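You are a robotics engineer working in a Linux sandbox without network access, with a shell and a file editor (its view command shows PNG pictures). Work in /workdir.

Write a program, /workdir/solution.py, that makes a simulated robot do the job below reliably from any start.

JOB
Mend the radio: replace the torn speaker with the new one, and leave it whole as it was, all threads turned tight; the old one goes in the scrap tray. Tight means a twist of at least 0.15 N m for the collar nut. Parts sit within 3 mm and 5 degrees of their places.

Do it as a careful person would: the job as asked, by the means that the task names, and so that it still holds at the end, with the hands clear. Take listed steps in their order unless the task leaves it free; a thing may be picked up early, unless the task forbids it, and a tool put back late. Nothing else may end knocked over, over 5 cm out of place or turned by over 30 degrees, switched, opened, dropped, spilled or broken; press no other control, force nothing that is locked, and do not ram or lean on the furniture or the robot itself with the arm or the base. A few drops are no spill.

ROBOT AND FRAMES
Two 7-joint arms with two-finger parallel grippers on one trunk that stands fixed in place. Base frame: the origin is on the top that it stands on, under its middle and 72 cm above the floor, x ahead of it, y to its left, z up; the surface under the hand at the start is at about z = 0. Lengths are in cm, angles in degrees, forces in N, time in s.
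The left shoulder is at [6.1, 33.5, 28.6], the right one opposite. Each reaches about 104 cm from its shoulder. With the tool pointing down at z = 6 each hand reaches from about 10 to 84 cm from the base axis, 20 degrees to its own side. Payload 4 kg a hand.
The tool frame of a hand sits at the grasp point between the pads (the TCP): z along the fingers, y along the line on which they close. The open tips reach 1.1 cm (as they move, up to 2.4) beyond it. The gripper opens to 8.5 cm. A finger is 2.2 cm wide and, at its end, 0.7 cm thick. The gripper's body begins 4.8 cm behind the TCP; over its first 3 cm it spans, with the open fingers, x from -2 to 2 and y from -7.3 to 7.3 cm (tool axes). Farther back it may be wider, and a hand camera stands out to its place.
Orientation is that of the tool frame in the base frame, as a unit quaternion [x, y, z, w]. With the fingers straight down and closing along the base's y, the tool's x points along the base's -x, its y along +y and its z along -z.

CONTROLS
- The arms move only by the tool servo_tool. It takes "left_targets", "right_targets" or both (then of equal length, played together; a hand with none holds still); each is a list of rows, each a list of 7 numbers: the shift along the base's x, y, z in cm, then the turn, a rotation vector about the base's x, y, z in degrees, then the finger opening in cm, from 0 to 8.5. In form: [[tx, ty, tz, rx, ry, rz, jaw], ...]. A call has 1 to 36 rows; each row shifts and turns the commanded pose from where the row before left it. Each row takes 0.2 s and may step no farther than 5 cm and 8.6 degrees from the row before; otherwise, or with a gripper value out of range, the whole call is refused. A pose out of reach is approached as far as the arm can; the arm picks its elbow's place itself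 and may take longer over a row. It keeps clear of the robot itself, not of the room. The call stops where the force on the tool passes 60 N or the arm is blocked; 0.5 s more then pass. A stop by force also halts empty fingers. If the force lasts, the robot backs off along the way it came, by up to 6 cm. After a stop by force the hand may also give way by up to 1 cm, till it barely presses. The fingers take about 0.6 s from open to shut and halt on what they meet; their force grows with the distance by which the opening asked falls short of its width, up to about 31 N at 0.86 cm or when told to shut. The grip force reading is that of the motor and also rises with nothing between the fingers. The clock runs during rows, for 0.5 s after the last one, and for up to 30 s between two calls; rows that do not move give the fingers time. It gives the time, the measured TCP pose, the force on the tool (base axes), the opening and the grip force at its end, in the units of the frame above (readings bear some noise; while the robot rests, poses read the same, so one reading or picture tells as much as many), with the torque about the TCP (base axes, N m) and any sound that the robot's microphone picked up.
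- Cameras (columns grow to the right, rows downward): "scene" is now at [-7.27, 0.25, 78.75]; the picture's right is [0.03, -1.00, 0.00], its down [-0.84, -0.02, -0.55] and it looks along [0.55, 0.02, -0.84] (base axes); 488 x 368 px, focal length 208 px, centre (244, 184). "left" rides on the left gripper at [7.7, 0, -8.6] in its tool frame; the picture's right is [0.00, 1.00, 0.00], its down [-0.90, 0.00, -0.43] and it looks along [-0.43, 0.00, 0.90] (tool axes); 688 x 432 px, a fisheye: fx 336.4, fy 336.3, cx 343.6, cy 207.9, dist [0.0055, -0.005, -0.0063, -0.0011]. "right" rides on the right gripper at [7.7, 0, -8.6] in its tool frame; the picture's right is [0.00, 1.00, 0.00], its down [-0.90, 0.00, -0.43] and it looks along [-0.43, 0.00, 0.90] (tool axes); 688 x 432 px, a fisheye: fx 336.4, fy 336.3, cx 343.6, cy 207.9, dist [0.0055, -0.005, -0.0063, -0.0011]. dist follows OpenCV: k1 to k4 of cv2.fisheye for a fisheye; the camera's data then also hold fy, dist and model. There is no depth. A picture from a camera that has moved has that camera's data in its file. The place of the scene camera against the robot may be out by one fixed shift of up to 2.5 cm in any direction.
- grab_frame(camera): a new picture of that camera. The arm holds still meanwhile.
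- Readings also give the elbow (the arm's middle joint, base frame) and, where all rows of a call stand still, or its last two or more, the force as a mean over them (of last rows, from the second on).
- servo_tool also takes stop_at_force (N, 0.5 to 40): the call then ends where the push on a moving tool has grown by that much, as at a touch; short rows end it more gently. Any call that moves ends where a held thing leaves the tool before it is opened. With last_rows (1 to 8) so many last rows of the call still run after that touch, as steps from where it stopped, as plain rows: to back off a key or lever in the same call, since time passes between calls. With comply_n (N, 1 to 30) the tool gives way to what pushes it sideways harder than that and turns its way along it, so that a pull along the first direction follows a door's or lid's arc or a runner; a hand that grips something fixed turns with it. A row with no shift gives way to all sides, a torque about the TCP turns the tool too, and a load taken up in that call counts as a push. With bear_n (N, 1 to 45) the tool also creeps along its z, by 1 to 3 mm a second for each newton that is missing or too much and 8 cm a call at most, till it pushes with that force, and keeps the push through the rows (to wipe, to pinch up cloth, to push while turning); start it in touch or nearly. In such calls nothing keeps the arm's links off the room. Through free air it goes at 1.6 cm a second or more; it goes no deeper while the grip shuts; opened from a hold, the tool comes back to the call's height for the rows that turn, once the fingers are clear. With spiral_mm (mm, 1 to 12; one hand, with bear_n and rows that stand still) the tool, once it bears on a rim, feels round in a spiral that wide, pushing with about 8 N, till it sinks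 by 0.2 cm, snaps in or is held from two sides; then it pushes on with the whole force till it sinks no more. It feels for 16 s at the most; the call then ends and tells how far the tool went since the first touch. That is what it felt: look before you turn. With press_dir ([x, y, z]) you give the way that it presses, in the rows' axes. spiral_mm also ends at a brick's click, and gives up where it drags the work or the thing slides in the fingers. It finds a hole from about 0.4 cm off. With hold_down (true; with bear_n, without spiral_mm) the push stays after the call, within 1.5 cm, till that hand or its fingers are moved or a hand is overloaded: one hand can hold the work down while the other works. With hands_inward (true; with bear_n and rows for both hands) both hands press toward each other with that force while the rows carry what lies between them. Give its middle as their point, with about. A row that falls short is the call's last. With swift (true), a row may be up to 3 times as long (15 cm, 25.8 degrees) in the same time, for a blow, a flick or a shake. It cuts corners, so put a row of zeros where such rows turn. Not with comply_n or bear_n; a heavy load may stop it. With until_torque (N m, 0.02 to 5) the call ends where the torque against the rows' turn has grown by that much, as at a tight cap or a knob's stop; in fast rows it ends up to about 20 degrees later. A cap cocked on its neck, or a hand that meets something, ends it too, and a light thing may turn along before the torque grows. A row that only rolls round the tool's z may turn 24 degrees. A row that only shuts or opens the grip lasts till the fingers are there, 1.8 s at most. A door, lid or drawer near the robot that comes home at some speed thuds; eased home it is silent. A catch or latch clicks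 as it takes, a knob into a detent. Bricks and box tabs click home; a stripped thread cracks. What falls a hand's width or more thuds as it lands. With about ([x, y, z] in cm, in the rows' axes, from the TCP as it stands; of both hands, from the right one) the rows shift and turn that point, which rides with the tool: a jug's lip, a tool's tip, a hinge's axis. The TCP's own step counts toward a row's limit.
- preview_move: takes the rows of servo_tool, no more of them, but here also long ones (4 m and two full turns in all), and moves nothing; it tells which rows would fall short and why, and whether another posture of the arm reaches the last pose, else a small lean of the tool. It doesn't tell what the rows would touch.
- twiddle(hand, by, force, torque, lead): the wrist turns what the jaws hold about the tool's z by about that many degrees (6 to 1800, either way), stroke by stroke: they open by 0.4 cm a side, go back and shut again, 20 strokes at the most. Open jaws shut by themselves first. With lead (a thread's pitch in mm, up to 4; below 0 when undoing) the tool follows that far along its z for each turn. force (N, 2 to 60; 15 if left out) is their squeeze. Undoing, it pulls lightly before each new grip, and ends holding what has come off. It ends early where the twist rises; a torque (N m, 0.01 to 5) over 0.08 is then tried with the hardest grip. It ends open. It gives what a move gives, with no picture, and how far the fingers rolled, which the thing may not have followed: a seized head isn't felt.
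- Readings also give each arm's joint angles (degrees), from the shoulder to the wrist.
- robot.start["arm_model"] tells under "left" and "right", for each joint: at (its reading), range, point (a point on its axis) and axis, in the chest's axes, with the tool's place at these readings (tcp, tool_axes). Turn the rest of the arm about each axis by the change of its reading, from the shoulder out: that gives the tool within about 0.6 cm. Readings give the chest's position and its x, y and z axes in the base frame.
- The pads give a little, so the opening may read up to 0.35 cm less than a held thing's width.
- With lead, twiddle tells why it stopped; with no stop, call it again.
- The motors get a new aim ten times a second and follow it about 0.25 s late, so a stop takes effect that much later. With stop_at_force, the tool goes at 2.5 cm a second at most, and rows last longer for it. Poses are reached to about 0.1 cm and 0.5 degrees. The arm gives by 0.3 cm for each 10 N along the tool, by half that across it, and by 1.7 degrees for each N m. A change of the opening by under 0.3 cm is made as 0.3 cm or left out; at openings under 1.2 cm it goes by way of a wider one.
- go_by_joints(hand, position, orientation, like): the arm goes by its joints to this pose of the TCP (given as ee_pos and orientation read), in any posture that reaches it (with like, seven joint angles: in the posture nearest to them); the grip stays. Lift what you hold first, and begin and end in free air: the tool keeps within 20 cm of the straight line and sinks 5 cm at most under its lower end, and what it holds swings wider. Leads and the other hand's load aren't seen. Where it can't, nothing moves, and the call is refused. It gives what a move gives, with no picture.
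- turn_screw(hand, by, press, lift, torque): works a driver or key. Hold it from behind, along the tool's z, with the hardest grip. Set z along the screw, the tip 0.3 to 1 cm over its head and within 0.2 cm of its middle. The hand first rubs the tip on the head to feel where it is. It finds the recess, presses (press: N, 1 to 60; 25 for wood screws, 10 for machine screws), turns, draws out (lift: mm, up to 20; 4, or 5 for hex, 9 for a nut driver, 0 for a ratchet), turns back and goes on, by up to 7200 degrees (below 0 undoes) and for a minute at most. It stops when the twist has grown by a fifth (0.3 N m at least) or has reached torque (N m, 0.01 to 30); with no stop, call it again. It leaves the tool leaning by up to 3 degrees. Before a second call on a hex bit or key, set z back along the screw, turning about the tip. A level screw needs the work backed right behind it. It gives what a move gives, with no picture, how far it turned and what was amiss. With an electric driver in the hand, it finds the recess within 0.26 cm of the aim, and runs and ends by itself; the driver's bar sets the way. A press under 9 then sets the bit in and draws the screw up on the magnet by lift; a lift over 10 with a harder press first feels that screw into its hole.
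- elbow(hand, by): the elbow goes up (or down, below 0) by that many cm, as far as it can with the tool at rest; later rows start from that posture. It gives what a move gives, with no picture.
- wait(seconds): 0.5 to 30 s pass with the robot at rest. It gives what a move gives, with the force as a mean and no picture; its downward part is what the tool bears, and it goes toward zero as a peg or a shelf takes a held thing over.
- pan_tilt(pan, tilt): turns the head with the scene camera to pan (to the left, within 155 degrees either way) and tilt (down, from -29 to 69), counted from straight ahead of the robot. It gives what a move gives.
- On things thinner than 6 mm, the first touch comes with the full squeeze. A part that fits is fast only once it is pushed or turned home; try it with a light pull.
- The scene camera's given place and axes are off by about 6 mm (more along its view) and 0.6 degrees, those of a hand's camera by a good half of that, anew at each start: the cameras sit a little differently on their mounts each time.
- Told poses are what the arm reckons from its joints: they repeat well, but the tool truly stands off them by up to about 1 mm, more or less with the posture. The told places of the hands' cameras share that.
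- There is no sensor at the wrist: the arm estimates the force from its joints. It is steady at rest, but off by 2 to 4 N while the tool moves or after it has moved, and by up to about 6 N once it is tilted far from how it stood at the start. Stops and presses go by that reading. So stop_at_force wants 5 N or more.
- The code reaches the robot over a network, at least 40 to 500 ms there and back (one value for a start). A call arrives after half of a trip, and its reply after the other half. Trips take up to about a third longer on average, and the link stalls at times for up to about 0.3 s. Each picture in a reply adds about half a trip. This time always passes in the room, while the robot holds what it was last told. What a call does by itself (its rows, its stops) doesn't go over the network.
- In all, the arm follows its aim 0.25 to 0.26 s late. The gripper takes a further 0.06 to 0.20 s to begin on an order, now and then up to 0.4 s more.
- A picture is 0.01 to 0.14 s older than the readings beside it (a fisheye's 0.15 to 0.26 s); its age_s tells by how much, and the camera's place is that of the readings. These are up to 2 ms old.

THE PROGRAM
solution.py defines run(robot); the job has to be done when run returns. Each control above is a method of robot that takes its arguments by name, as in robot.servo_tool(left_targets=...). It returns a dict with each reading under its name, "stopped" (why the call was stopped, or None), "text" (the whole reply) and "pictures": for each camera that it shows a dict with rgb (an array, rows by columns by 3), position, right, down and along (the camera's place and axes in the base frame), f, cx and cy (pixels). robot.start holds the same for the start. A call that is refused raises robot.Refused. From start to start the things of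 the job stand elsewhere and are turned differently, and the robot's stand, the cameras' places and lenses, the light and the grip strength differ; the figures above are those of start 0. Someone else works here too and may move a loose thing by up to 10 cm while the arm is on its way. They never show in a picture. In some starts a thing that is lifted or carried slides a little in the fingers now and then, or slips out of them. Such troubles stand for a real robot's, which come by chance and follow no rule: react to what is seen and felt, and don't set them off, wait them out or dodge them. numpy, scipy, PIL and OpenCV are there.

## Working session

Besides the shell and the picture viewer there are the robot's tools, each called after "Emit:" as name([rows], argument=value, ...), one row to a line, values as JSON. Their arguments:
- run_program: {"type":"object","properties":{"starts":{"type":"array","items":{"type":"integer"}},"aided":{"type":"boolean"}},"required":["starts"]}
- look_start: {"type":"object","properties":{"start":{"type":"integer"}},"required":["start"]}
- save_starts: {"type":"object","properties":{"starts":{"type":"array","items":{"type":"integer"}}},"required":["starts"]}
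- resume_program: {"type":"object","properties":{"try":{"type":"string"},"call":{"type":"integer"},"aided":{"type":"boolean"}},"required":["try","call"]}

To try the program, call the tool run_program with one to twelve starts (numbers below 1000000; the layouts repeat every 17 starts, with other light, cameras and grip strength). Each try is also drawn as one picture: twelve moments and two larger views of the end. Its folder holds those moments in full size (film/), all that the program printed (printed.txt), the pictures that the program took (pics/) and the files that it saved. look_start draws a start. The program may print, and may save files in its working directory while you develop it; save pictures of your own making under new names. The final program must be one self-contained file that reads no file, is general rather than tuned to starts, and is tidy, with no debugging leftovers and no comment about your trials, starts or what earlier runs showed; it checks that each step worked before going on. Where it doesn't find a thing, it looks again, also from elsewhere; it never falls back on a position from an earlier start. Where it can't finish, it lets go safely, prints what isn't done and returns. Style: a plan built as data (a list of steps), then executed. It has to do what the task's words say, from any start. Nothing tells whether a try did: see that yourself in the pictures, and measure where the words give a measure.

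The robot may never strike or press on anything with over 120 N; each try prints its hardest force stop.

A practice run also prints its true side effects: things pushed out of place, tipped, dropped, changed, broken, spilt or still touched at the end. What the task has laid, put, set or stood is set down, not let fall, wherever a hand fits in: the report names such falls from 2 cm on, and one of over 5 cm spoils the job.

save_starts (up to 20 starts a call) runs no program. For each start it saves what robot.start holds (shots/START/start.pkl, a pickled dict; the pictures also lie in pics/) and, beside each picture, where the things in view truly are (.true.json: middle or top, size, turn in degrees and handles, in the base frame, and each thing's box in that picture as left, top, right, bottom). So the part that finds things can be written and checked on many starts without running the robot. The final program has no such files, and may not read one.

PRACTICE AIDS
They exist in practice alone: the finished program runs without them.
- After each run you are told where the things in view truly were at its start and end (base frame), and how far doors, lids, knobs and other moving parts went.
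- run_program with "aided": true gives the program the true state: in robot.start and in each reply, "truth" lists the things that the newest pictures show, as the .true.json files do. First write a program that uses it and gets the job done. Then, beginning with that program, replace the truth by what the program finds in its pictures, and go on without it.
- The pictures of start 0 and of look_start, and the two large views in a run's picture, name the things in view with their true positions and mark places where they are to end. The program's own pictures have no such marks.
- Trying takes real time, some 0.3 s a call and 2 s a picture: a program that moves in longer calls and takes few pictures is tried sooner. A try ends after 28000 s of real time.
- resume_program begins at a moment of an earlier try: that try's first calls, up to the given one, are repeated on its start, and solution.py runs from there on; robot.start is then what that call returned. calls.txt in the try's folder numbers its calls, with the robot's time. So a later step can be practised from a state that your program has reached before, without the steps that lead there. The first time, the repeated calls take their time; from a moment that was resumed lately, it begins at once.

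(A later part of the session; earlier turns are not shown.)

```bash
cd /workdir && sed -n 1,330p src/c_job.py
```

```text
# ---------------------------------------------------------------- the things and the room they take

RADIO_HEIGHT, RIM, SHAFT_TOP = 5.0, -0.4, 2.8
TRAY_HEIGHT, TRAY_FLOOR = 2.8, 0.4
THREAD_PITCH, THREAD_TURN, STROKE = 0.1, 2160, 240


def walls(x, y, top):
    """Blocks round a rectangle; a block is [x, y, half length, half width, radius, top] in a thing's frame."""
    return [(x, 0, 0, y, 0.15, top), (-x, 0, 0, y, 0.15, top), (0, y, x, 0, 0.15, top), (0, -y, x, 0, 0.15, top)]


FRONT_BLOCKS = np.array([(0, 0, 5.3, 9, 0, 0), (0, -1.2, 4, 0.9, 0, 1.4)])
TRAY_BLOCKS = np.array([*walls(5.4, 5.7, 0), (0, 0, 5.4, 5.7, 0, TRAY_FLOOR - TRAY_HEIGHT)])
CASE_BLOCKS = np.array([*walls(5.15, 8.85, RIM), (0, 0, 5, 9, 0, -4.6), (0, 4, 0, 0, 1.7, -3.3),
                        (0, -4.9, 5, 4, 0, -2.4), *[(x, -5.6, 0, 0, 0.45, SHAFT_TOP) for x in (-2.6, 2.6)],
                        *[(x, -5.6, 0, 0, 0.9, -0.8) for x in (-2.6, 2.6)]])


def relief(places, things, floor, margin=0.0):
    """The greatest height within `margin` of each place, of a floor with things, each a pose and its blocks."""
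    heights = np.full(places.shape[:-1], float(floor))
    for pose, blocks in things:
        local = ((places - pose[:3]) @ turn(pose[YAW]).as_matrix())[..., None, :2]
        distance = np.linalg.norm(np.maximum(0, abs(local - blocks[:, :2]) - blocks[:, 2:4]), axis=-1)
        tops = np.where(distance <= blocks[:, 4] + margin, pose[Z] + blocks[:, 5], floor)
        heights = np.maximum(heights, tops.max(-1))
    return heights


class Part:
    """A part of the radio. `grip` is the TCP's place in its frame, `width` the opening there; `seat` and `parking`
    are in the frame of the radio's front. `fixing` is "push" or "thread" for what sits on a shaft."""

    def __init__(self, name, looks, body, width, grip, seat, parking, fixing=None, side="right", seated=True):
        self.name, self.looks, self.body, self.width, self.fixing, self.side = name, looks, body, width, fixing, side
        self.grip, self.seat, self.parking = np.array(grip, float), np.array(seat, float), np.array([*parking, 0.0])
        self.height = body.height if body else 0.8
        self.blocks = np.array([(0, 0, 0, 0, body.radius, 0)]) if body else FRONT_BLOCKS
        self.seated, self.fallen, self.pose = seated, False, None

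    def ground(self, places, yaw, things, floor, margin):
        """The greatest height under the part and within `margin` of it, at each of the places."""
        _, _, length, width, radius, _ = self.blocks[0]
        footprint = turn(yaw).apply(grid(np.zeros(3), 1, 0.25) * [length, width, 0])
        return relief(places[:, None] + np.unique(footprint, axis=0), things, floor, radius + margin).max(1)


def radio_parts():
    parts = [Part("front", [FRONT], None, 1.8, (0, -1.2, 2.6), (0, 0, 0), (-13.5, 6)),
             Part("ring", [RING], RING_BODY, 5.8, (0, 0, 1.1), (0, 4, -0.6), (-2, 15.5), side="left"),
             Part("torn speaker", [TORN_SPEAKER], SPEAKER_BODY, 5.0, (0, 0, 1.0), (0, 4, -1.1), (-11, -26)),
             Part("new speaker", [NEW_SPEAKER], SPEAKER_BODY, 5.0, (0, 0, 1.0), (0, 4, -1.1), (0, 17),
                  side="left", seated=False)]
    for which, x, knob, nut in (("near", -2.6, (-11.5, -7), (-11.5, -14)), ("far", 2.6, (0, -15.5), (-6, -18))):
        parts += [
            Part(f"{which} knob", [KNOB], KNOB_BODY, 2.25, (0, 0, 0.85), (x, -5.6, 3.3), knob, "push"),
            Part(f"{which} nut", [NUT_TOP, NUT_SIDE], NUT_BODY, 2.55, (0, 0, 1.45), (x, -5.6, 1.2), nut, "thread")]
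    return {part.name: part for part in parts}


# A finger's pad, bracket, joint and link: height over the tip, place behind the pad's face, radius, places across.
FINGER = [(0.0, 0.35, 0.5, (-0.75, 0, 0.75)), (0.6, 0.95, 0.5, (-0.35, 0.35)), (3.7, 1.0, 1.0, (-0.3, 0.3)),
          (4.5, 2.2, 1.3, (-0.3, 0.3))]


def grips_from_above(points, yaws, things, floor):
    """Ways to pinch a cloud of points with the fingers down, as (merit, TCP, yaw, width, opening).

    It counts for a grip if it touches well within the pads, on facing spots near the middle, and at the widest.
    """
    middle, bottom, top = points.mean(0), points[:, Z].min(), points[:, Z].max()
    for yaw in yaws:
        rotation = turn(yaw)
        local = rotation.inv().apply(points - middle * [1, 1, 0])
        for along in np.arange(-1.6, 1.7, 0.4):
            for tip in np.arange(top - 0.3, max(bottom + 0.16, top - 4.5), -0.23):
                held, nearly = (local[(abs(local[:, X] - along) < HALF_FINGER + more) & (local[:, Z] > tip - more)]
                                for more in (0, 0.3))
                if len(held) < 6 or np.ptp(held[:, Y]) < 0.8:
                    continue
                one, other = (held[side * held[:, Y] > (side * held[:, Y]).max() - 0.1].mean(0) for side in (-1, 1))
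                width, contact = np.ptp(held[:, Y]), (one + other) / 2
                merit = (min(one[Z] - tip, other[Z] - tip, 0.8) - 2.5 * np.linalg.norm((one - other)[[X, Z]]) / width
                         - 0.4 * abs(contact[X] - along) - 0.2 * apart(contact, (0, 0)) - 0.05 * (top - tip)
                         - 1.3 * (np.ptp(nearly[:, Y]) - width))
                centre = middle * [1, 1, 0] + rotation.apply([along, contact[Y], tip])
                for room, cost in ((1.4, 0.0), (0.7, 0.2)):
                    sweep = np.outer([-1, 1], [width / 2, (width + room) / 2]).ravel()
                    if all(relief(centre + rotation.apply([(x, y + out * np.sign(y), 0) for x in xs for y in sweep]),
                                  things, floor, margin).max() < tip + height - 0.15
                           for height, out, margin, xs in FINGER):
                        yield merit - cost, centre + fingertip(width) * UP, yaw, width, width + room
                        break


# ---------------------------------------------------------------- the job

BESIDE_CASE = (9, 1, 0)  # the way to the tray leads past here, not over the circuit board
STANDPOINTS = [(5, 0), (6, -14), (-2, -9), (-2, 9), (6, 14)]


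class Job:
    def __init__(self, robot):
        readings = dict(robot.start)
        self.left = Arm(robot, readings, "left", shoulder=(6.1, 33.5), yaw_range=(-190, -10), rest=(38, 50, 26, -30),
                        posture=[-15, 10, 12, 100, 0, 70, -125], bench=(42, 44, -100),
                        lookouts=[(43, 32), (48, 18), (33, 36), (33, 18), (43, 48)])
        self.right = Arm(robot, readings, "right", shoulder=(6.1, -33.5), yaw_range=(-165, 75), rest=(38, -14, 25, 0),
                         posture=[10, 15, -20, 100, 5, 70, 145], bench=(31, -9, -70),
                         lookouts=[(43, 14), (43, -6), (33, 14), (33, -6), (40, 24)])
        self.parts = radio_parts()
        self.front = self.parts["front"]
        self.radio = self.tray = None
        self.holding, self.bumps, self.tried_yaws = False, [], []

    @property
    def mat(self):
        return self.radio[Z] - RADIO_HEIGHT

    @property
    def travel(self):
        """A height of the TCP at which empty fingers pass over everything."""
        return 20.0 if self.radio is None else self.radio[Z] + 7.5

    def seat_of(self, part):
        return np.r_[point_of(self.radio, part.seat), self.radio[3:]]

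    def pose_of(self, part):
        return self.seat_of(part) if part.seated else part.pose

    def hand_yaw(self, part, pose):
        """The yaw for the hand at a part: it suits the flats of knobs and nuts, and the room round the ring."""
        return self.radio[YAW] - (45 if part.body is RING_BODY else 15) if part.body else pose[YAW]

    def things(self, without=None):
        """The pose and the blocks of everything whose place is known."""
        things = [(self.radio, CASE_BLOCKS), (self.tray, TRAY_BLOCKS), *self.bumps]
        things += [(self.pose_of(part), part.blocks) for part in self.parts.values() if part is not without]
        return [thing for thing in things if thing[0] is not None]

    def use(self, side):
        """The arm of that side, with the other one out of its way unless it steadies the radio."""
        arm, other = (self.left, self.right) if side == "left" else (self.right, self.left)
        if not self.holding and np.linalg.norm(other.position - other.rest[:3]) > 3:
            other.retire(self.travel + 2)
        return arm

    # ------------------------------------------------------------ looking

    def look_at(self, arm, point, height, yaw=0.0, ahead=3.5):
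        yaw = np.clip(yaw, *arm.yaw_range)
        place = arm.within_reach(np.asarray(point)[:2] + turn(yaw).apply([ahead, 0, 0])[:2])
        arm.rise(self.travel)
        arm.go([*place, height], angles=[yaw], jaw=OPEN, still=1, exact=False)
        return arm.look()

    def search(self, arm, what, sighting, first=()):
        """Look from one lookout after another until `sighting` gives a pose."""
        for spot in [*first, *arm.lookouts]:
            pose = sighting(self.look_at(arm, spot, 26, ahead=0), np.array(spot[:2], float))
            if pose is not None:
                return pose
        raise Mishap(f"the {what} is nowhere to be seen")

    def find_radio(self, arm):
        """Measure the radio's pose from close by, following it if it has been moved; gives the last view."""
        look, drop = (FRONT, np.zeros(6)) if self.front.seated else (CASE, np.r_[RIM * UP, 0, 0, 0])

        def sighting(view, centre, radius=20):
            guess = np.r_[centre[:2], (self.radio + drop)[2:]]
            return best(detect(view, look, guess, radius, range(-40, 41, 10)), 0.45)

        for _ in range(4):
            view = self.look_at(arm, point_of(self.radio, [0, -3 if self.holding else 0, 0]), self.radio[Z] + 10,
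                                self.radio[YAW])
            pose = best([fit(view, look, self.radio + drop, [X, Y, YAW])], 0.55)
            if pose is None:
                pose = sighting(view, self.radio, 12)
            if pose is None:
                pose = self.search(arm, "radio", sighting)
            moved, self.radio = apart(pose, self.radio), pose - drop
            if moved < 1.5:
                return view
        raise Mishap("the radio doesn't stay put")

    def find_tray(self):
        def sighting(view, spot):
            fits = detect(view, TRAY, np.r_[spot, self.mat + TRAY_HEIGHT, 0, 0, 0], 22, range(0, 180, 10), keep=6)
            return best([found for found in fits if apart(found[0], self.radio) > 11], 0.4)

        self.tray = self.search(self.use("right"), "scrap tray", sighting, [] if self.tray is None else [self.tray])

    def lies_in_tray(self, arm, part):
        pose = best([self.examine(arm, part, self.tray[:3] + UP * (TRAY_FLOOR - TRAY_HEIGHT + part.height / 2))], 0.55)
        if pose is None or apart(point_of(pose, -UP * part.height / 2), self.tray) > 5:
            return False
        part.pose = pose
        return True

    def sight(self, view, part, centre, radius):
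        """The part's pose in a picture, if it stands upright on the mat there."""
        guess = np.r_[centre[:2], self.mat + part.height, (self.radio if part.body else part.pose)[YAW], 0, 0]
        fits = [found for look in part.looks
                for found in detect(view, look, guess, radius, range(-40, 41, 10) if look.angular else (0,))]
        things = self.things(without=part)
        return best([(pose, share) for pose, share in fits if relief(pose[:3], things, self.mat, 0.5) == self.mat], 0.6)

    def find(self, arm, part):
        """Measure from close by where a part stands on the mat, following it if it has been moved."""
        for _ in range(4):
            pose = self.sight(self.look_at(arm, part.pose, self.travel), part, part.pose, 12)
            if pose is None:
                pose = self.sight(self.look_at(arm, part.pose, 26, ahead=0), part, part.pose, 14)
            if pose is None:
                break
            moved, part.pose = apart(pose, part.pose), pose
            if moved < 2.5:
                return
        part.fallen = True
        raise Mishap(f"the {part.name} doesn't stand where it was")

    # ------------------------------------------------------------ getting ready

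    def measure_radio(self):
        """Find the radio, feel its height, and calibrate both hand cameras on its grille."""
        arm = self.use("right")
        self.radio = self.search(arm, "radio", lambda view, spot: best(
            detect(view, FRONT, np.r_[spot, RADIO_HEIGHT, 0, 0, 0], 22, range(0, 360, 10), [X, Y, Z, YAW]), 0.5))
        self.radio[YAW] = wrap(self.radio[YAW])
        spot = point_of(self.radio, [0, 4.5, fingertip(SHUT)])
        arm.go([*spot[:2], self.travel], spot + 1.6 * UP, jaw=SHUT)
        felt = arm.feel(spot - 1.6 * UP, step=0.2)
        self.radio[Z] = arm.position[Z] - fingertip(SHUT)
        arm.rise(self.travel)
        if not felt:
            raise Mishap("the radio's front wasn't felt")
        self.calibrate(arm, [((3, -7, 11), 25), ((0, 3, 11), -60), ((-1, -1, 10), -150)])
        self.calibrate(self.use("left"), [((3, 7, 11), -15), ((0, 0, 11), -95), ((-3, 3, 9.5), -180)])

    def calibrate(self, arm, stations):
        for higher in (0, 2, 4):
            spots = [(point_of(self.radio, spot), self.radio[YAW] + yaw) for spot, yaw in stations]
            result = calibrate([self.look_at(arm, spot, spot[Z] + higher, yaw, 0) for spot, yaw in spots], self.radio)
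            if result:
                arm.mount, self.radio = result
                return
        raise Mishap("the pictures of the radio disagree")

    def look_for(self, part):
        part.pose = self.search(self.use(part.side), part.name, lambda view, spot: self.sight(view, part, spot, 22))

    # ------------------------------------------------------------ steadying the radio

    def steady_radio(self, wanted):
        """Press on the grille with the left fingertips, leaning away from the right hand, or stop doing so."""
        if self.holding and not wanted:
            self.holding = False
            self.left.retire(self.travel + 2)
        if wanted and not self.holding:
            arm = self.use("left")
            self.find_radio(arm)
            angles = [self.radio[YAW] - 90, -40]
            tip = point_of(self.radio, [0, 4, 0]) + fingertip(SHUT) * turn(*angles).apply(UP)
            arm.go([*tip[:2], self.travel], tip + 1.4 * UP, angles=angles, jaw=SHUT)
            arm.play(np.zeros((3, 6)), bear_n=28, press_dir=[0, 0, -1], hold_down=True)
            if arm.read("ft_force")[Z] < 15 or abs(arm.position[Z] - tip[Z] - 0.7) > 0.5:
                arm.retire(self.travel + 2)
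                raise Mishap("the left hand doesn't bear on the radio")
            self.holding = True

    # ------------------------------------------------------------ grasping, carrying, setting down

    def grasp(self, arm, part, point, angles, width, opening=None, tolerance=0.3):
        """Bring the open fingers down round a part, with care, and shut them on it."""
        hover = point + 2.4 * turn(*angles).apply(UP)
        arm.rise(self.travel)
        arm.go([*hover[:2], max(self.travel, hover[Z] + 1)], angles=angles, jaw=opening or width + 1.2)
        blocked = arm.feel(hover + 0.5 * UP, force=12, step=0.5)
        if not blocked:
            arm.align(hover, angles)
            blocked = arm.feel(point, force=9, step=0.5) and np.linalg.norm(arm.position - point) > 0.35
        if blocked:
            part.fallen = not part.seated
            raise Mishap(f"the fingers ran into something at the {part.name}")
        arm.go(point, angles=angles)
        arm.grip(SHUT)
        if abs(arm.gap - width) > tolerance or arm.gap < 0.5:
            raise Mishap(f"the fingers missed the {part.name}")

    def carry(self, arm, spot, yaw):
        """Carry the load to above a spot, just high enough to clear what is in its way."""
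        part = arm.load
        way = np.linspace(arm.position, [*spot[:2], arm.position[Z]], 2 + int(apart(arm.position, spot) / 1.5))
        ground = part.ground(way - turn(yaw).apply(part.grip), yaw, self.things(without=part), self.mat + 1.5, 2.5)
        way[:, Z] = ground + 0.9 + arm.hang
        arm.rise(way[0, Z], step=1.0)
        arm.go(*way[1:], angles=[yaw], step=3.0, still=1)

    def set_down(self, arm, spot, floor, yaw):
        """Carry the load to a spot, lower it until it stands, and let go."""
        part = arm.load
        point = np.r_[spot[:2] + turn(yaw).apply(part.grip)[:2], floor + arm.hang]
        self.carry(arm, point, yaw)
        arm.feel(point - 1.6 * UP)
        if arm.position[Z] > point[Z] + 1.0 and not part.fallen:
            self.bumps.append((np.r_[spot[:2], arm.position[Z] - arm.hang, 0], np.array([(0, 0, 0, 0, 1.5, 0)])))
            raise Mishap(f"the spot for the {part.name} is taken")
        part.pose = np.r_[spot[:2], floor + part.height, yaw, 0, 0]
        arm.grip(max(arm.gap + 1.0, arm.ajar))
        arm.rise(self.travel)

    def free_spot(self, part, wish):
        """The spot on the mat nearest to the wish that has room for the part and the fingers."""
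        spots = grid([*wish[:2], self.mat], 9, 1.0)
        taken = part.ground(spots, self.radio[YAW], self.things(without=part), self.mat, 1.8) > self.mat
        return spots[np.argmin(apart(spots, wish) + 100 * taken)]

    def park(self, arm):
        part = arm.load
        spot = self.free_spot(part, point_of(self.radio, part.parking))
        self.set_down(arm, spot, self.mat, self.hand_yaw(part, self.radio))

    def take(self, arm, part):
        """Get a part into the fingers, from its seat or from the mat."""
        if part.seated:
            self.find_radio(arm)
        else:
```

```bash
cd /workdir && sed -n 331,800p src/c_job.py
```

```text
            self.find(arm, part)
        pose = self.pose_of(part)
        if part.seated and part.fixing == "thread":
            self.unscrew(arm, part)
        else:
            self.grasp(arm, part, point_of(pose, part.grip), [self.hand_yaw(part, pose)], part.width)
        from_seat = part.seated
        arm.hold(part, part.height + part.grip[Z])
        if from_seat:
            arm.go(arm.position + 1.2 * UP, step=0.3)

    # ------------------------------------------------------------ taking the radio apart

    def take_off(self, part):
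        if part.seated:
            self.steady_radio(part.fixing is not None)
        arm = self.use(part.side)
        self.take(arm, part)
        self.park(arm)
        self.find(arm, part)

    def scrap(self, part):
        self.steady_radio(False)
        arm = self.use(part.side)
        self.find_tray()
        if not part.fallen:
            self.take(arm, part)
            yaw = self.hand_yaw(part, self.tray)
            self.carry(arm, point_of(self.radio, BESIDE_CASE), yaw)
        elif self.lies_in_tray(arm, part):
            part.fallen = False
            return
        else:
            self.locate(arm, part)
            yaw = self.pick_up(arm, part)
        self.set_down(arm, self.tray, self.mat + TRAY_FLOOR, yaw)
        self.find_tray()
        part.fallen = not self.lies_in_tray(arm, part)
        if part.fallen:
            raise Mishap(f"the {part.name} isn't in the tray")

    def is_fast(self, arm):
        """Whether what the fingers hold stays down under a light pull."""
        start = arm.position
        arm.play([[0, 0, 0.2, 0, 0, 0]] * 2)
        fast = arm.position[Z] - start[Z] < 0.24
        arm.play([[0, 0, -0.4, 0, 0, 0]])
        return fast

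    def regrip(self, arm, part, point, yaw):
        """Let go of a nut that is on its shaft, turn the hand to a new yaw and grip again."""
        arm.set_jaw(part.width + 1.0)
        part.seated = True
        count = int(np.ceil(abs(yaw - arm.angles[0]) / 24)) or 1
        arm.play([np.zeros(6), *[[0, 0, 0, 0, 0, (yaw - arm.angles[0]) / count]] * count])
        arm.go(point, angles=[yaw])
        arm.grip(SHUT)
        if abs(arm.gap - part.width) > 0.3:
            raise Mishap(f"the fingers missed the {part.name}")

    def unscrew(self, arm, part):
        point, yaw = point_of(self.seat_of(part), part.grip), self.radio[YAW] - 165
        self.grasp(arm, part, point, [yaw], part.width)
        for turned in range(STROKE, THREAD_TURN + 5 * STROKE, STROKE):
            arm.roll(STROKE, rise=THREAD_PITCH * STROKE / 360)
            if turned > THREAD_TURN and not self.is_fast(arm):
                return
            self.regrip(arm, part, point + UP * THREAD_PITCH * min(turned, THREAD_TURN) / 360, yaw)
        raise Mishap(f"the {part.name} doesn't come off")

    # ------------------------------------------------------------ putting it together

    def put_on(self, part):
        self.steady_radio(part.fixing is not None)
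        arm = self.use(part.side)
        self.find_radio(arm)
        self.take(arm, part)
        seat = self.seat_of(part)
        point, yaw = point_of(seat, part.grip), self.hand_yaw(part, seat)
        self.carry(arm, point, yaw)
        if part.fixing == "thread":
            self.screw_on(arm, part, point, yaw)
        else:
            shift, twist = self.offset_in_hand(arm, part)
            (self.push_on if part.fixing else self.lower_in)(arm, part, point - shift, yaw - twist)
        part.seated = True
        arm.grip(max(arm.gap, part.width + 1.2))
        if not part.fixing:
            self.check_seated(arm, part)

    def offset_in_hand(self, arm, part):
        """How far the part is shifted and turned from where the fingers should hold it."""
        look = part.looks[0]
        expected = np.r_[arm.position - turn(*arm.angles).apply(part.grip), arm.angles]
        pose, share = fit(arm.look(), look, expected, [X, Y] + [YAW] * look.angular, slack=3)
        if share < 0.1 or apart(pose, expected) > 0.3:
            raise Mishap(f"the {part.name} has slid in the fingers")
        return point_of(pose, part.grip) - arm.position, (pose - expected)[YAW]

    def lower_in(self, arm, part, point, yaw):
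        """Lower a part that lies loose in its seat."""
        arm.align(point + UP * (1.4 if part.body else 3.6), [yaw])
        arm.feel(point - 0.7 * UP, step=0.25)
        if arm.position[Z] > point[Z] + 0.22:
            arm.play(np.zeros((2, 6)), bear_n=8, spiral_mm=3)
        if not -0.4 < arm.position[Z] - point[Z] < 0.22:
            raise Mishap(f"the {part.name} doesn't come to rest in its seat")

    def push_on(self, arm, part, point, yaw):
        """Push a knob on its shaft until it snaps home."""
        arm.align(point + 1.8 * UP, [yaw])
        arm.heard = ""
        arm.feel(point - 0.3 * UP, force=10)
        for _ in range(3):
            on_rim = {"spiral_mm": 2} if arm.position[Z] > point[Z] + 0.7 else {}
            if "snap" not in arm.heard:
                arm.play(np.zeros((6, 6)), bear_n=20, **on_rim)
        if "snap" not in arm.heard:
            raise Mishap(f"the {part.name} doesn't go home")

    def screw_on(self, arm, part, point, yaw):
        """Set a nut on its thread, run it down and tighten it."""
        start = point + UP * THREAD_PITCH * THREAD_TURN / 360
        arm.align(start + 2.6 * UP, [yaw])
        arm.feel(start - 0.3 * UP)
        if arm.position[Z] > start[Z] + 1.2:
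            arm.play(np.zeros((2, 6)), bear_n=8, spiral_mm=4)
            arm.feel(start - 0.3 * UP)
        if arm.position[Z] > start[Z] + 1.2:
            raise Mishap(f"the {part.name} doesn't go over its shaft")
        yaw = self.radio[YAW] + 75
        for _ in range(4):
            self.regrip(arm, part, start, yaw)
            arm.roll(-STROKE, bear_n=6)
            if self.is_fast(arm):
                break
        else:
            arm.hold(part, part.height + part.grip[Z])
            raise Mishap(f"the {part.name} doesn't catch its thread")
        for turned in range(STROKE, THREAD_TURN, STROKE):
            self.regrip(arm, part, start - UP * THREAD_PITCH * turned / 360, yaw)
            stroke = min(STROKE, THREAD_TURN - 60 - turned)
            arm.roll(-stroke, rise=-THREAD_PITCH * stroke / 360)
        self.regrip(arm, part, point, yaw)
        self.tighten(arm, part)

    def tighten(self, arm, part):
        """Turn a nut until its twist has twice risen to a torque well above the 0.15 N m that count as tight."""
        stops = 0
        for torque in (0.27, 0.27, 0.24, 0.2, 0.2):
            stopped = arm.call("twiddle", hand=arm.side, by=240, force=20, torque=torque, lead=10 * THREAD_PITCH)
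            stops += "rose to the torque" in str(stopped)
            if stops == 2:
                return
        if not stops:
            raise Mishap(f"the {part.name} doesn't get tight")

    def check_seated(self, arm, part):
        """See that a loose part has stayed in its seat."""
        view, seat = self.find_radio(arm), self.seat_of(part)
        pose, share = fit(view, part.looks[0], seat, [X, Y])
        if share < 0.25 or apart(pose, seat) > 0.45:
            part.seated, part.fallen, part.pose = False, True, seat
            raise Mishap(f"the {part.name} isn't in its seat")

    def clear_hands(self):
        self.steady_radio(False)
        for arm in (self.left, self.right):
            arm.retire(self.travel + 2)

    # ------------------------------------------------------------ after a mishap

    def free_hands(self):
        """Put down what a hand still holds, and open a hand that is shut for nothing."""
        for arm in (self.right, self.left):
            if arm.load:
                self.park(arm)
            elif arm.jaw == SHUT and not (arm is self.left and self.holding):
                arm.grip(arm.ajar)

    def recover(self, part):
        """Find a fallen part, however it lies, and stand it upright on the mat."""
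        self.steady_radio(False)
        arm = self.use(part.side)
        (self.stand_up if part.body else self.fetch_front)(arm, part)
        part.fallen, self.tried_yaws = False, []

    def fetch_front(self, arm, front):
        """Take the front by its dial, with the hand tilted as the front lies, and park it."""
        plate = self.radio[Z]
        rests = [(self.mat + front.height, 0, 0), (plate, 0, 0)]
        rests += [(z, side * pitch, side * roll) for side in (-1, 1) for z, pitch, roll in (
            (plate + 1.2, 0, 13), (plate + 1.2, 22, 0), (plate - 1.8, 0, 18), (plate - 1.8, 30, 0), (plate - 1, 55, 0))]

        def sighting(view, spot):
            return best([found for z, pitch, roll in rests for found in detect(
                view, FRONT, np.r_[spot, z, self.radio[YAW], pitch, roll], 14, range(-60, 61, 10), range(6), 2)], 0.45)

        pose = self.search(arm, front.name, sighting, [front.pose])
        front.pose = best([fit(self.look_at(arm, pose, plate + 13, pose[YAW]), FRONT, pose, range(6), rough=True)], 0.4)
        if front.pose is None:
            front.pose = pose
        yaw, pitch, roll = front.pose[3:]
        self.grasp(arm, front, point_of(front.pose, front.grip), [yaw, np.clip(pitch, -32, 62), roll], front.width)
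        level = front.height + front.grip[Z]
        arm.hold(front, level)
        arm.go([*arm.position[:2], plate + SHAFT_TOP + 2 + level], step=0.5)
        arm.go(arm.position + UP, angles=[yaw])
        self.park(arm)

    def stand_up(self, arm, part):
        """Get a round part upright on a free spot of the mat; it is tipped on the arm's bench if need be."""
        for _ in range(7):
            self.locate(arm, part)
            toward, lean = part.pose[[YAW, PITCH]]
            on_mat = abs(point_of(part.pose, part.body.points)[:, Z].min() - self.mat) < 0.01
            askew = abs(wrap(toward - arm.bench[2], 180)) if 5 < lean < 175 else 0
            if on_mat and lean < 5 and apart(self.free_spot(part, part.pose), part.pose) < 0.1:
                return
            if on_mat and lean > 5 and apart(part.pose, arm.bench) < 6 and askew < 14:
                self.tip(arm, part)
            else:
                yaw = self.pick_up(arm, part)
                self.set_down(arm, self.free_spot(part, arm.bench), self.mat, yaw)
        raise Mishap(f"the {part.name} doesn't stand up")

    def is_vacant(self, part, places):
        """Whether the places are clear of the other part that looks like this one."""
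        twins = [(self.pose_of(other), other.blocks) for other in self.parts.values()
                 if other is not part and other.body is part.body]
        return relief(places, twins, -np.inf, 0.3) == -np.inf

    def likely_places(self, arm, part):
        """Places where a fallen part may lie, from one lookout after another."""
        for spot in [part.pose, *arm.lookouts]:
            view, places = self.look_at(arm, spot, 26, ahead=0), grid([*spot[:2], 0], 22, 0.4)
            standing = self.sight(view, part, spot, 22)
            if standing is not None and self.is_vacant(part, standing[:3]):
                yield standing[:3] - UP * part.height / 2
            places[:, Z] = relief(places, self.things(without=part), self.mat) + part.height / 2
            yield from patches(view, part.body, places[self.is_vacant(part, places)], part.pose)

    def locate(self, arm, part):
        """Measure how a fallen part lies; each likely place is checked from close by."""
        checked, fits = [], []
        for place in self.likely_places(arm, part):
            if all(apart(place, other) > 1.2 for other in checked):
                checked.append(place)
                fits.append(self.examine(arm, part, place))
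                if best(fits, 0.55) is not None:
                    break
        pose = best(fits, 0.45)
        if pose is None:
            raise Mishap(f"the {part.name} is nowhere to be seen")
        part.pose = pose

    def examine(self, arm, part, place):
        """The pose in which the part would lie at about that place, and the share of its edges seen there."""
        views = [self.look_at(arm, place[:2] + offset, self.travel, ahead=0) for offset in STANDPOINTS]
        views = [view for view in views if view.shows(place)]
        if len(views) < 2:
            return None, 0.0
        middle, axis, share = fit_body(views, part.body, place)
        floor = relief(middle, self.things(without=part), self.mat)
        if abs(axis[Z]) > 0.92 and abs(middle[Z] - part.height / 2 - floor) < 0.45:
            axis = np.sign(axis[Z]) * UP
        pose = pose_along(middle, axis, part.height)
        clearance = point_of(pose, part.body.points)[:, Z].min() - floor
        if abs(clearance) < 0.45:
            pose[Z] -= clearance
        return pose, share * self.is_vacant(part, middle)

    def pick_up(self, arm, part):
        """Lift a fallen part as it lies; gives the hand's yaw at which it would lie right for tipping on the bench."""
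        self.find_radio(arm)
        unloaded = min(arm.read("ft_force")[Z], 0)
        points, toward, bench_yaw = point_of(part.pose, part.body.points), part.pose[YAW], arm.bench[2]
        yaws = bench_yaw + wrap(toward - bench_yaw + np.arange(0, 180, 15), 180)
        grips = grips_from_above(points, yaws, self.things(without=part), min(self.mat, points[:, Z].min()))
        grip = max(grips, default=None, key=lambda grip: grip[0] - 0.45 * sum(
            abs(wrap(grip[2] - tried, 180)) < 20 for tried in self.tried_yaws))
        if grip is None:
            raise Mishap(f"the {part.name} lies where the fingers don't fit")
        _, point, yaw, width, opening = grip
        self.tried_yaws.append(yaw)
        self.grasp(arm, part, point, [yaw], width, opening, tolerance=0.4 * part.body.radius + 0.1)
        arm.hold(part, point[Z] - points[:, Z].min())
        arm.go(arm.position + 2.7 * UP, step=0.3)
        if arm.read("ft_force")[Z] < unloaded - 4.2:
            arm.feel(point)
            arm.grip(opening)
            raise Mishap(f"the {part.name} takes the radio with it")
        return bench_yaw + wrap(yaw - toward, 180)

    def tip(self, arm, part):
        """Turn a part on the bench toward upright, by a good quarter turn at most, about the line of the grip."""
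        toward, lean = part.pose[[YAW, PITCH]]
        yaw = arm.bench[2] + (wrap(toward - arm.bench[2], 180) if lean < 175 else 0)
        by = -lean if lean < 175 and abs(wrap(toward - yaw)) < 90 else min(lean, 94)
        first = abs(by) / 6 - by / 2
        start, end = turn(yaw, first), turn(yaw, first + by)
        points, new_up = point_of(part.pose, part.body.points), (start * end.inv()).apply(UP)
        tip = point_of(part.pose, part.body.waist) - 0.8 * start.apply(UP)
        for up, pitch, gap in ((UP, first, 0.12), (new_up, first + by, 0.05)):
            tip += up * max(0, (points @ up).min() + HALF_FINGER * abs(np.sin(np.radians(pitch))) + gap - tip @ up)
        point = tip + fingertip(part.width) * start.apply(UP)
        self.grasp(arm, part, point, [yaw, first], part.width, tolerance=0.4)
        arm.hold(part, point @ new_up - (points @ new_up).min())
        place = np.r_[(tip + fingertip(part.width) * end.apply(UP))[:2], self.mat + arm.hang]
        arm.rise(point[Z] + 3, step=1.0)
        arm.go(place + 3 * UP, angles=[yaw, first + by])
        arm.go(place + UP, angles=[yaw, first + by], step=1.0)
        arm.feel(place - 0.6 * UP, step=0.2)
        arm.grip(arm.ajar)

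    # ------------------------------------------------------------ working through the plan

    def perform(self, action, *names):
        """Do one step of the plan, and tell whether it worked; after a mishap, put things right and try again."""
        for _ in range(ATTEMPTS):
            try:
                self.free_hands()
                for part in self.parts.values():
                    if part.fallen and action != "scrap":
                        self.recover(part)
                getattr(self, action)(*(self.parts[name] for name in names))
                return True
            except (Mishap, ValueError) as mishap:
                print(f"{describe(action, *names)}: {mishap}")
        return False

    def put_down_here(self):
        for arm in (self.right, self.left):
            if arm.load:
                arm.feel([*arm.position[:2], self.mat + arm.hang - 1.5])
                arm.grip(OPEN)

    def let_go(self):
        """Leave things as safe as can be, whatever goes wrong on the way."""
        for action in (self.free_hands, self.put_down_here, self.clear_hands):
            try:
                action()
            except Mishap as mishap:
                print(f"letting go: {mishap}")


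ATTEMPTS = 12
PLAN = [
    ("clear_hands",),
    ("measure_radio",),
    ("look_for", "new speaker"),
    ("find_tray",),
    ("take_off", "near knob"),
    ("take_off", "far knob"),
    ("take_off", "near nut"),
    ("take_off", "far nut"),
    ("take_off", "front"),
    ("take_off", "ring"),
    ("scrap", "torn speaker"),
    ("put_on", "new speaker"),
    ("put_on", "ring"),
    ("put_on", "front"),
    ("put_on", "near nut"),
    ("put_on", "far nut"),
    ("put_on", "near knob"),
    ("put_on", "far knob"),
    ("clear_hands",),
]


def describe(action, *names):
    return " ".join([action.replace("_", " "), *names])


def run(robot):
    job = Job(robot)
    for number, step in enumerate(PLAN):
        if not job.perform(*step):
            job.let_go()
            print(f"Not done: {'; '.join(describe(*step) for step in PLAN[number:])}.")
            return
    print("The radio is mended.")
```

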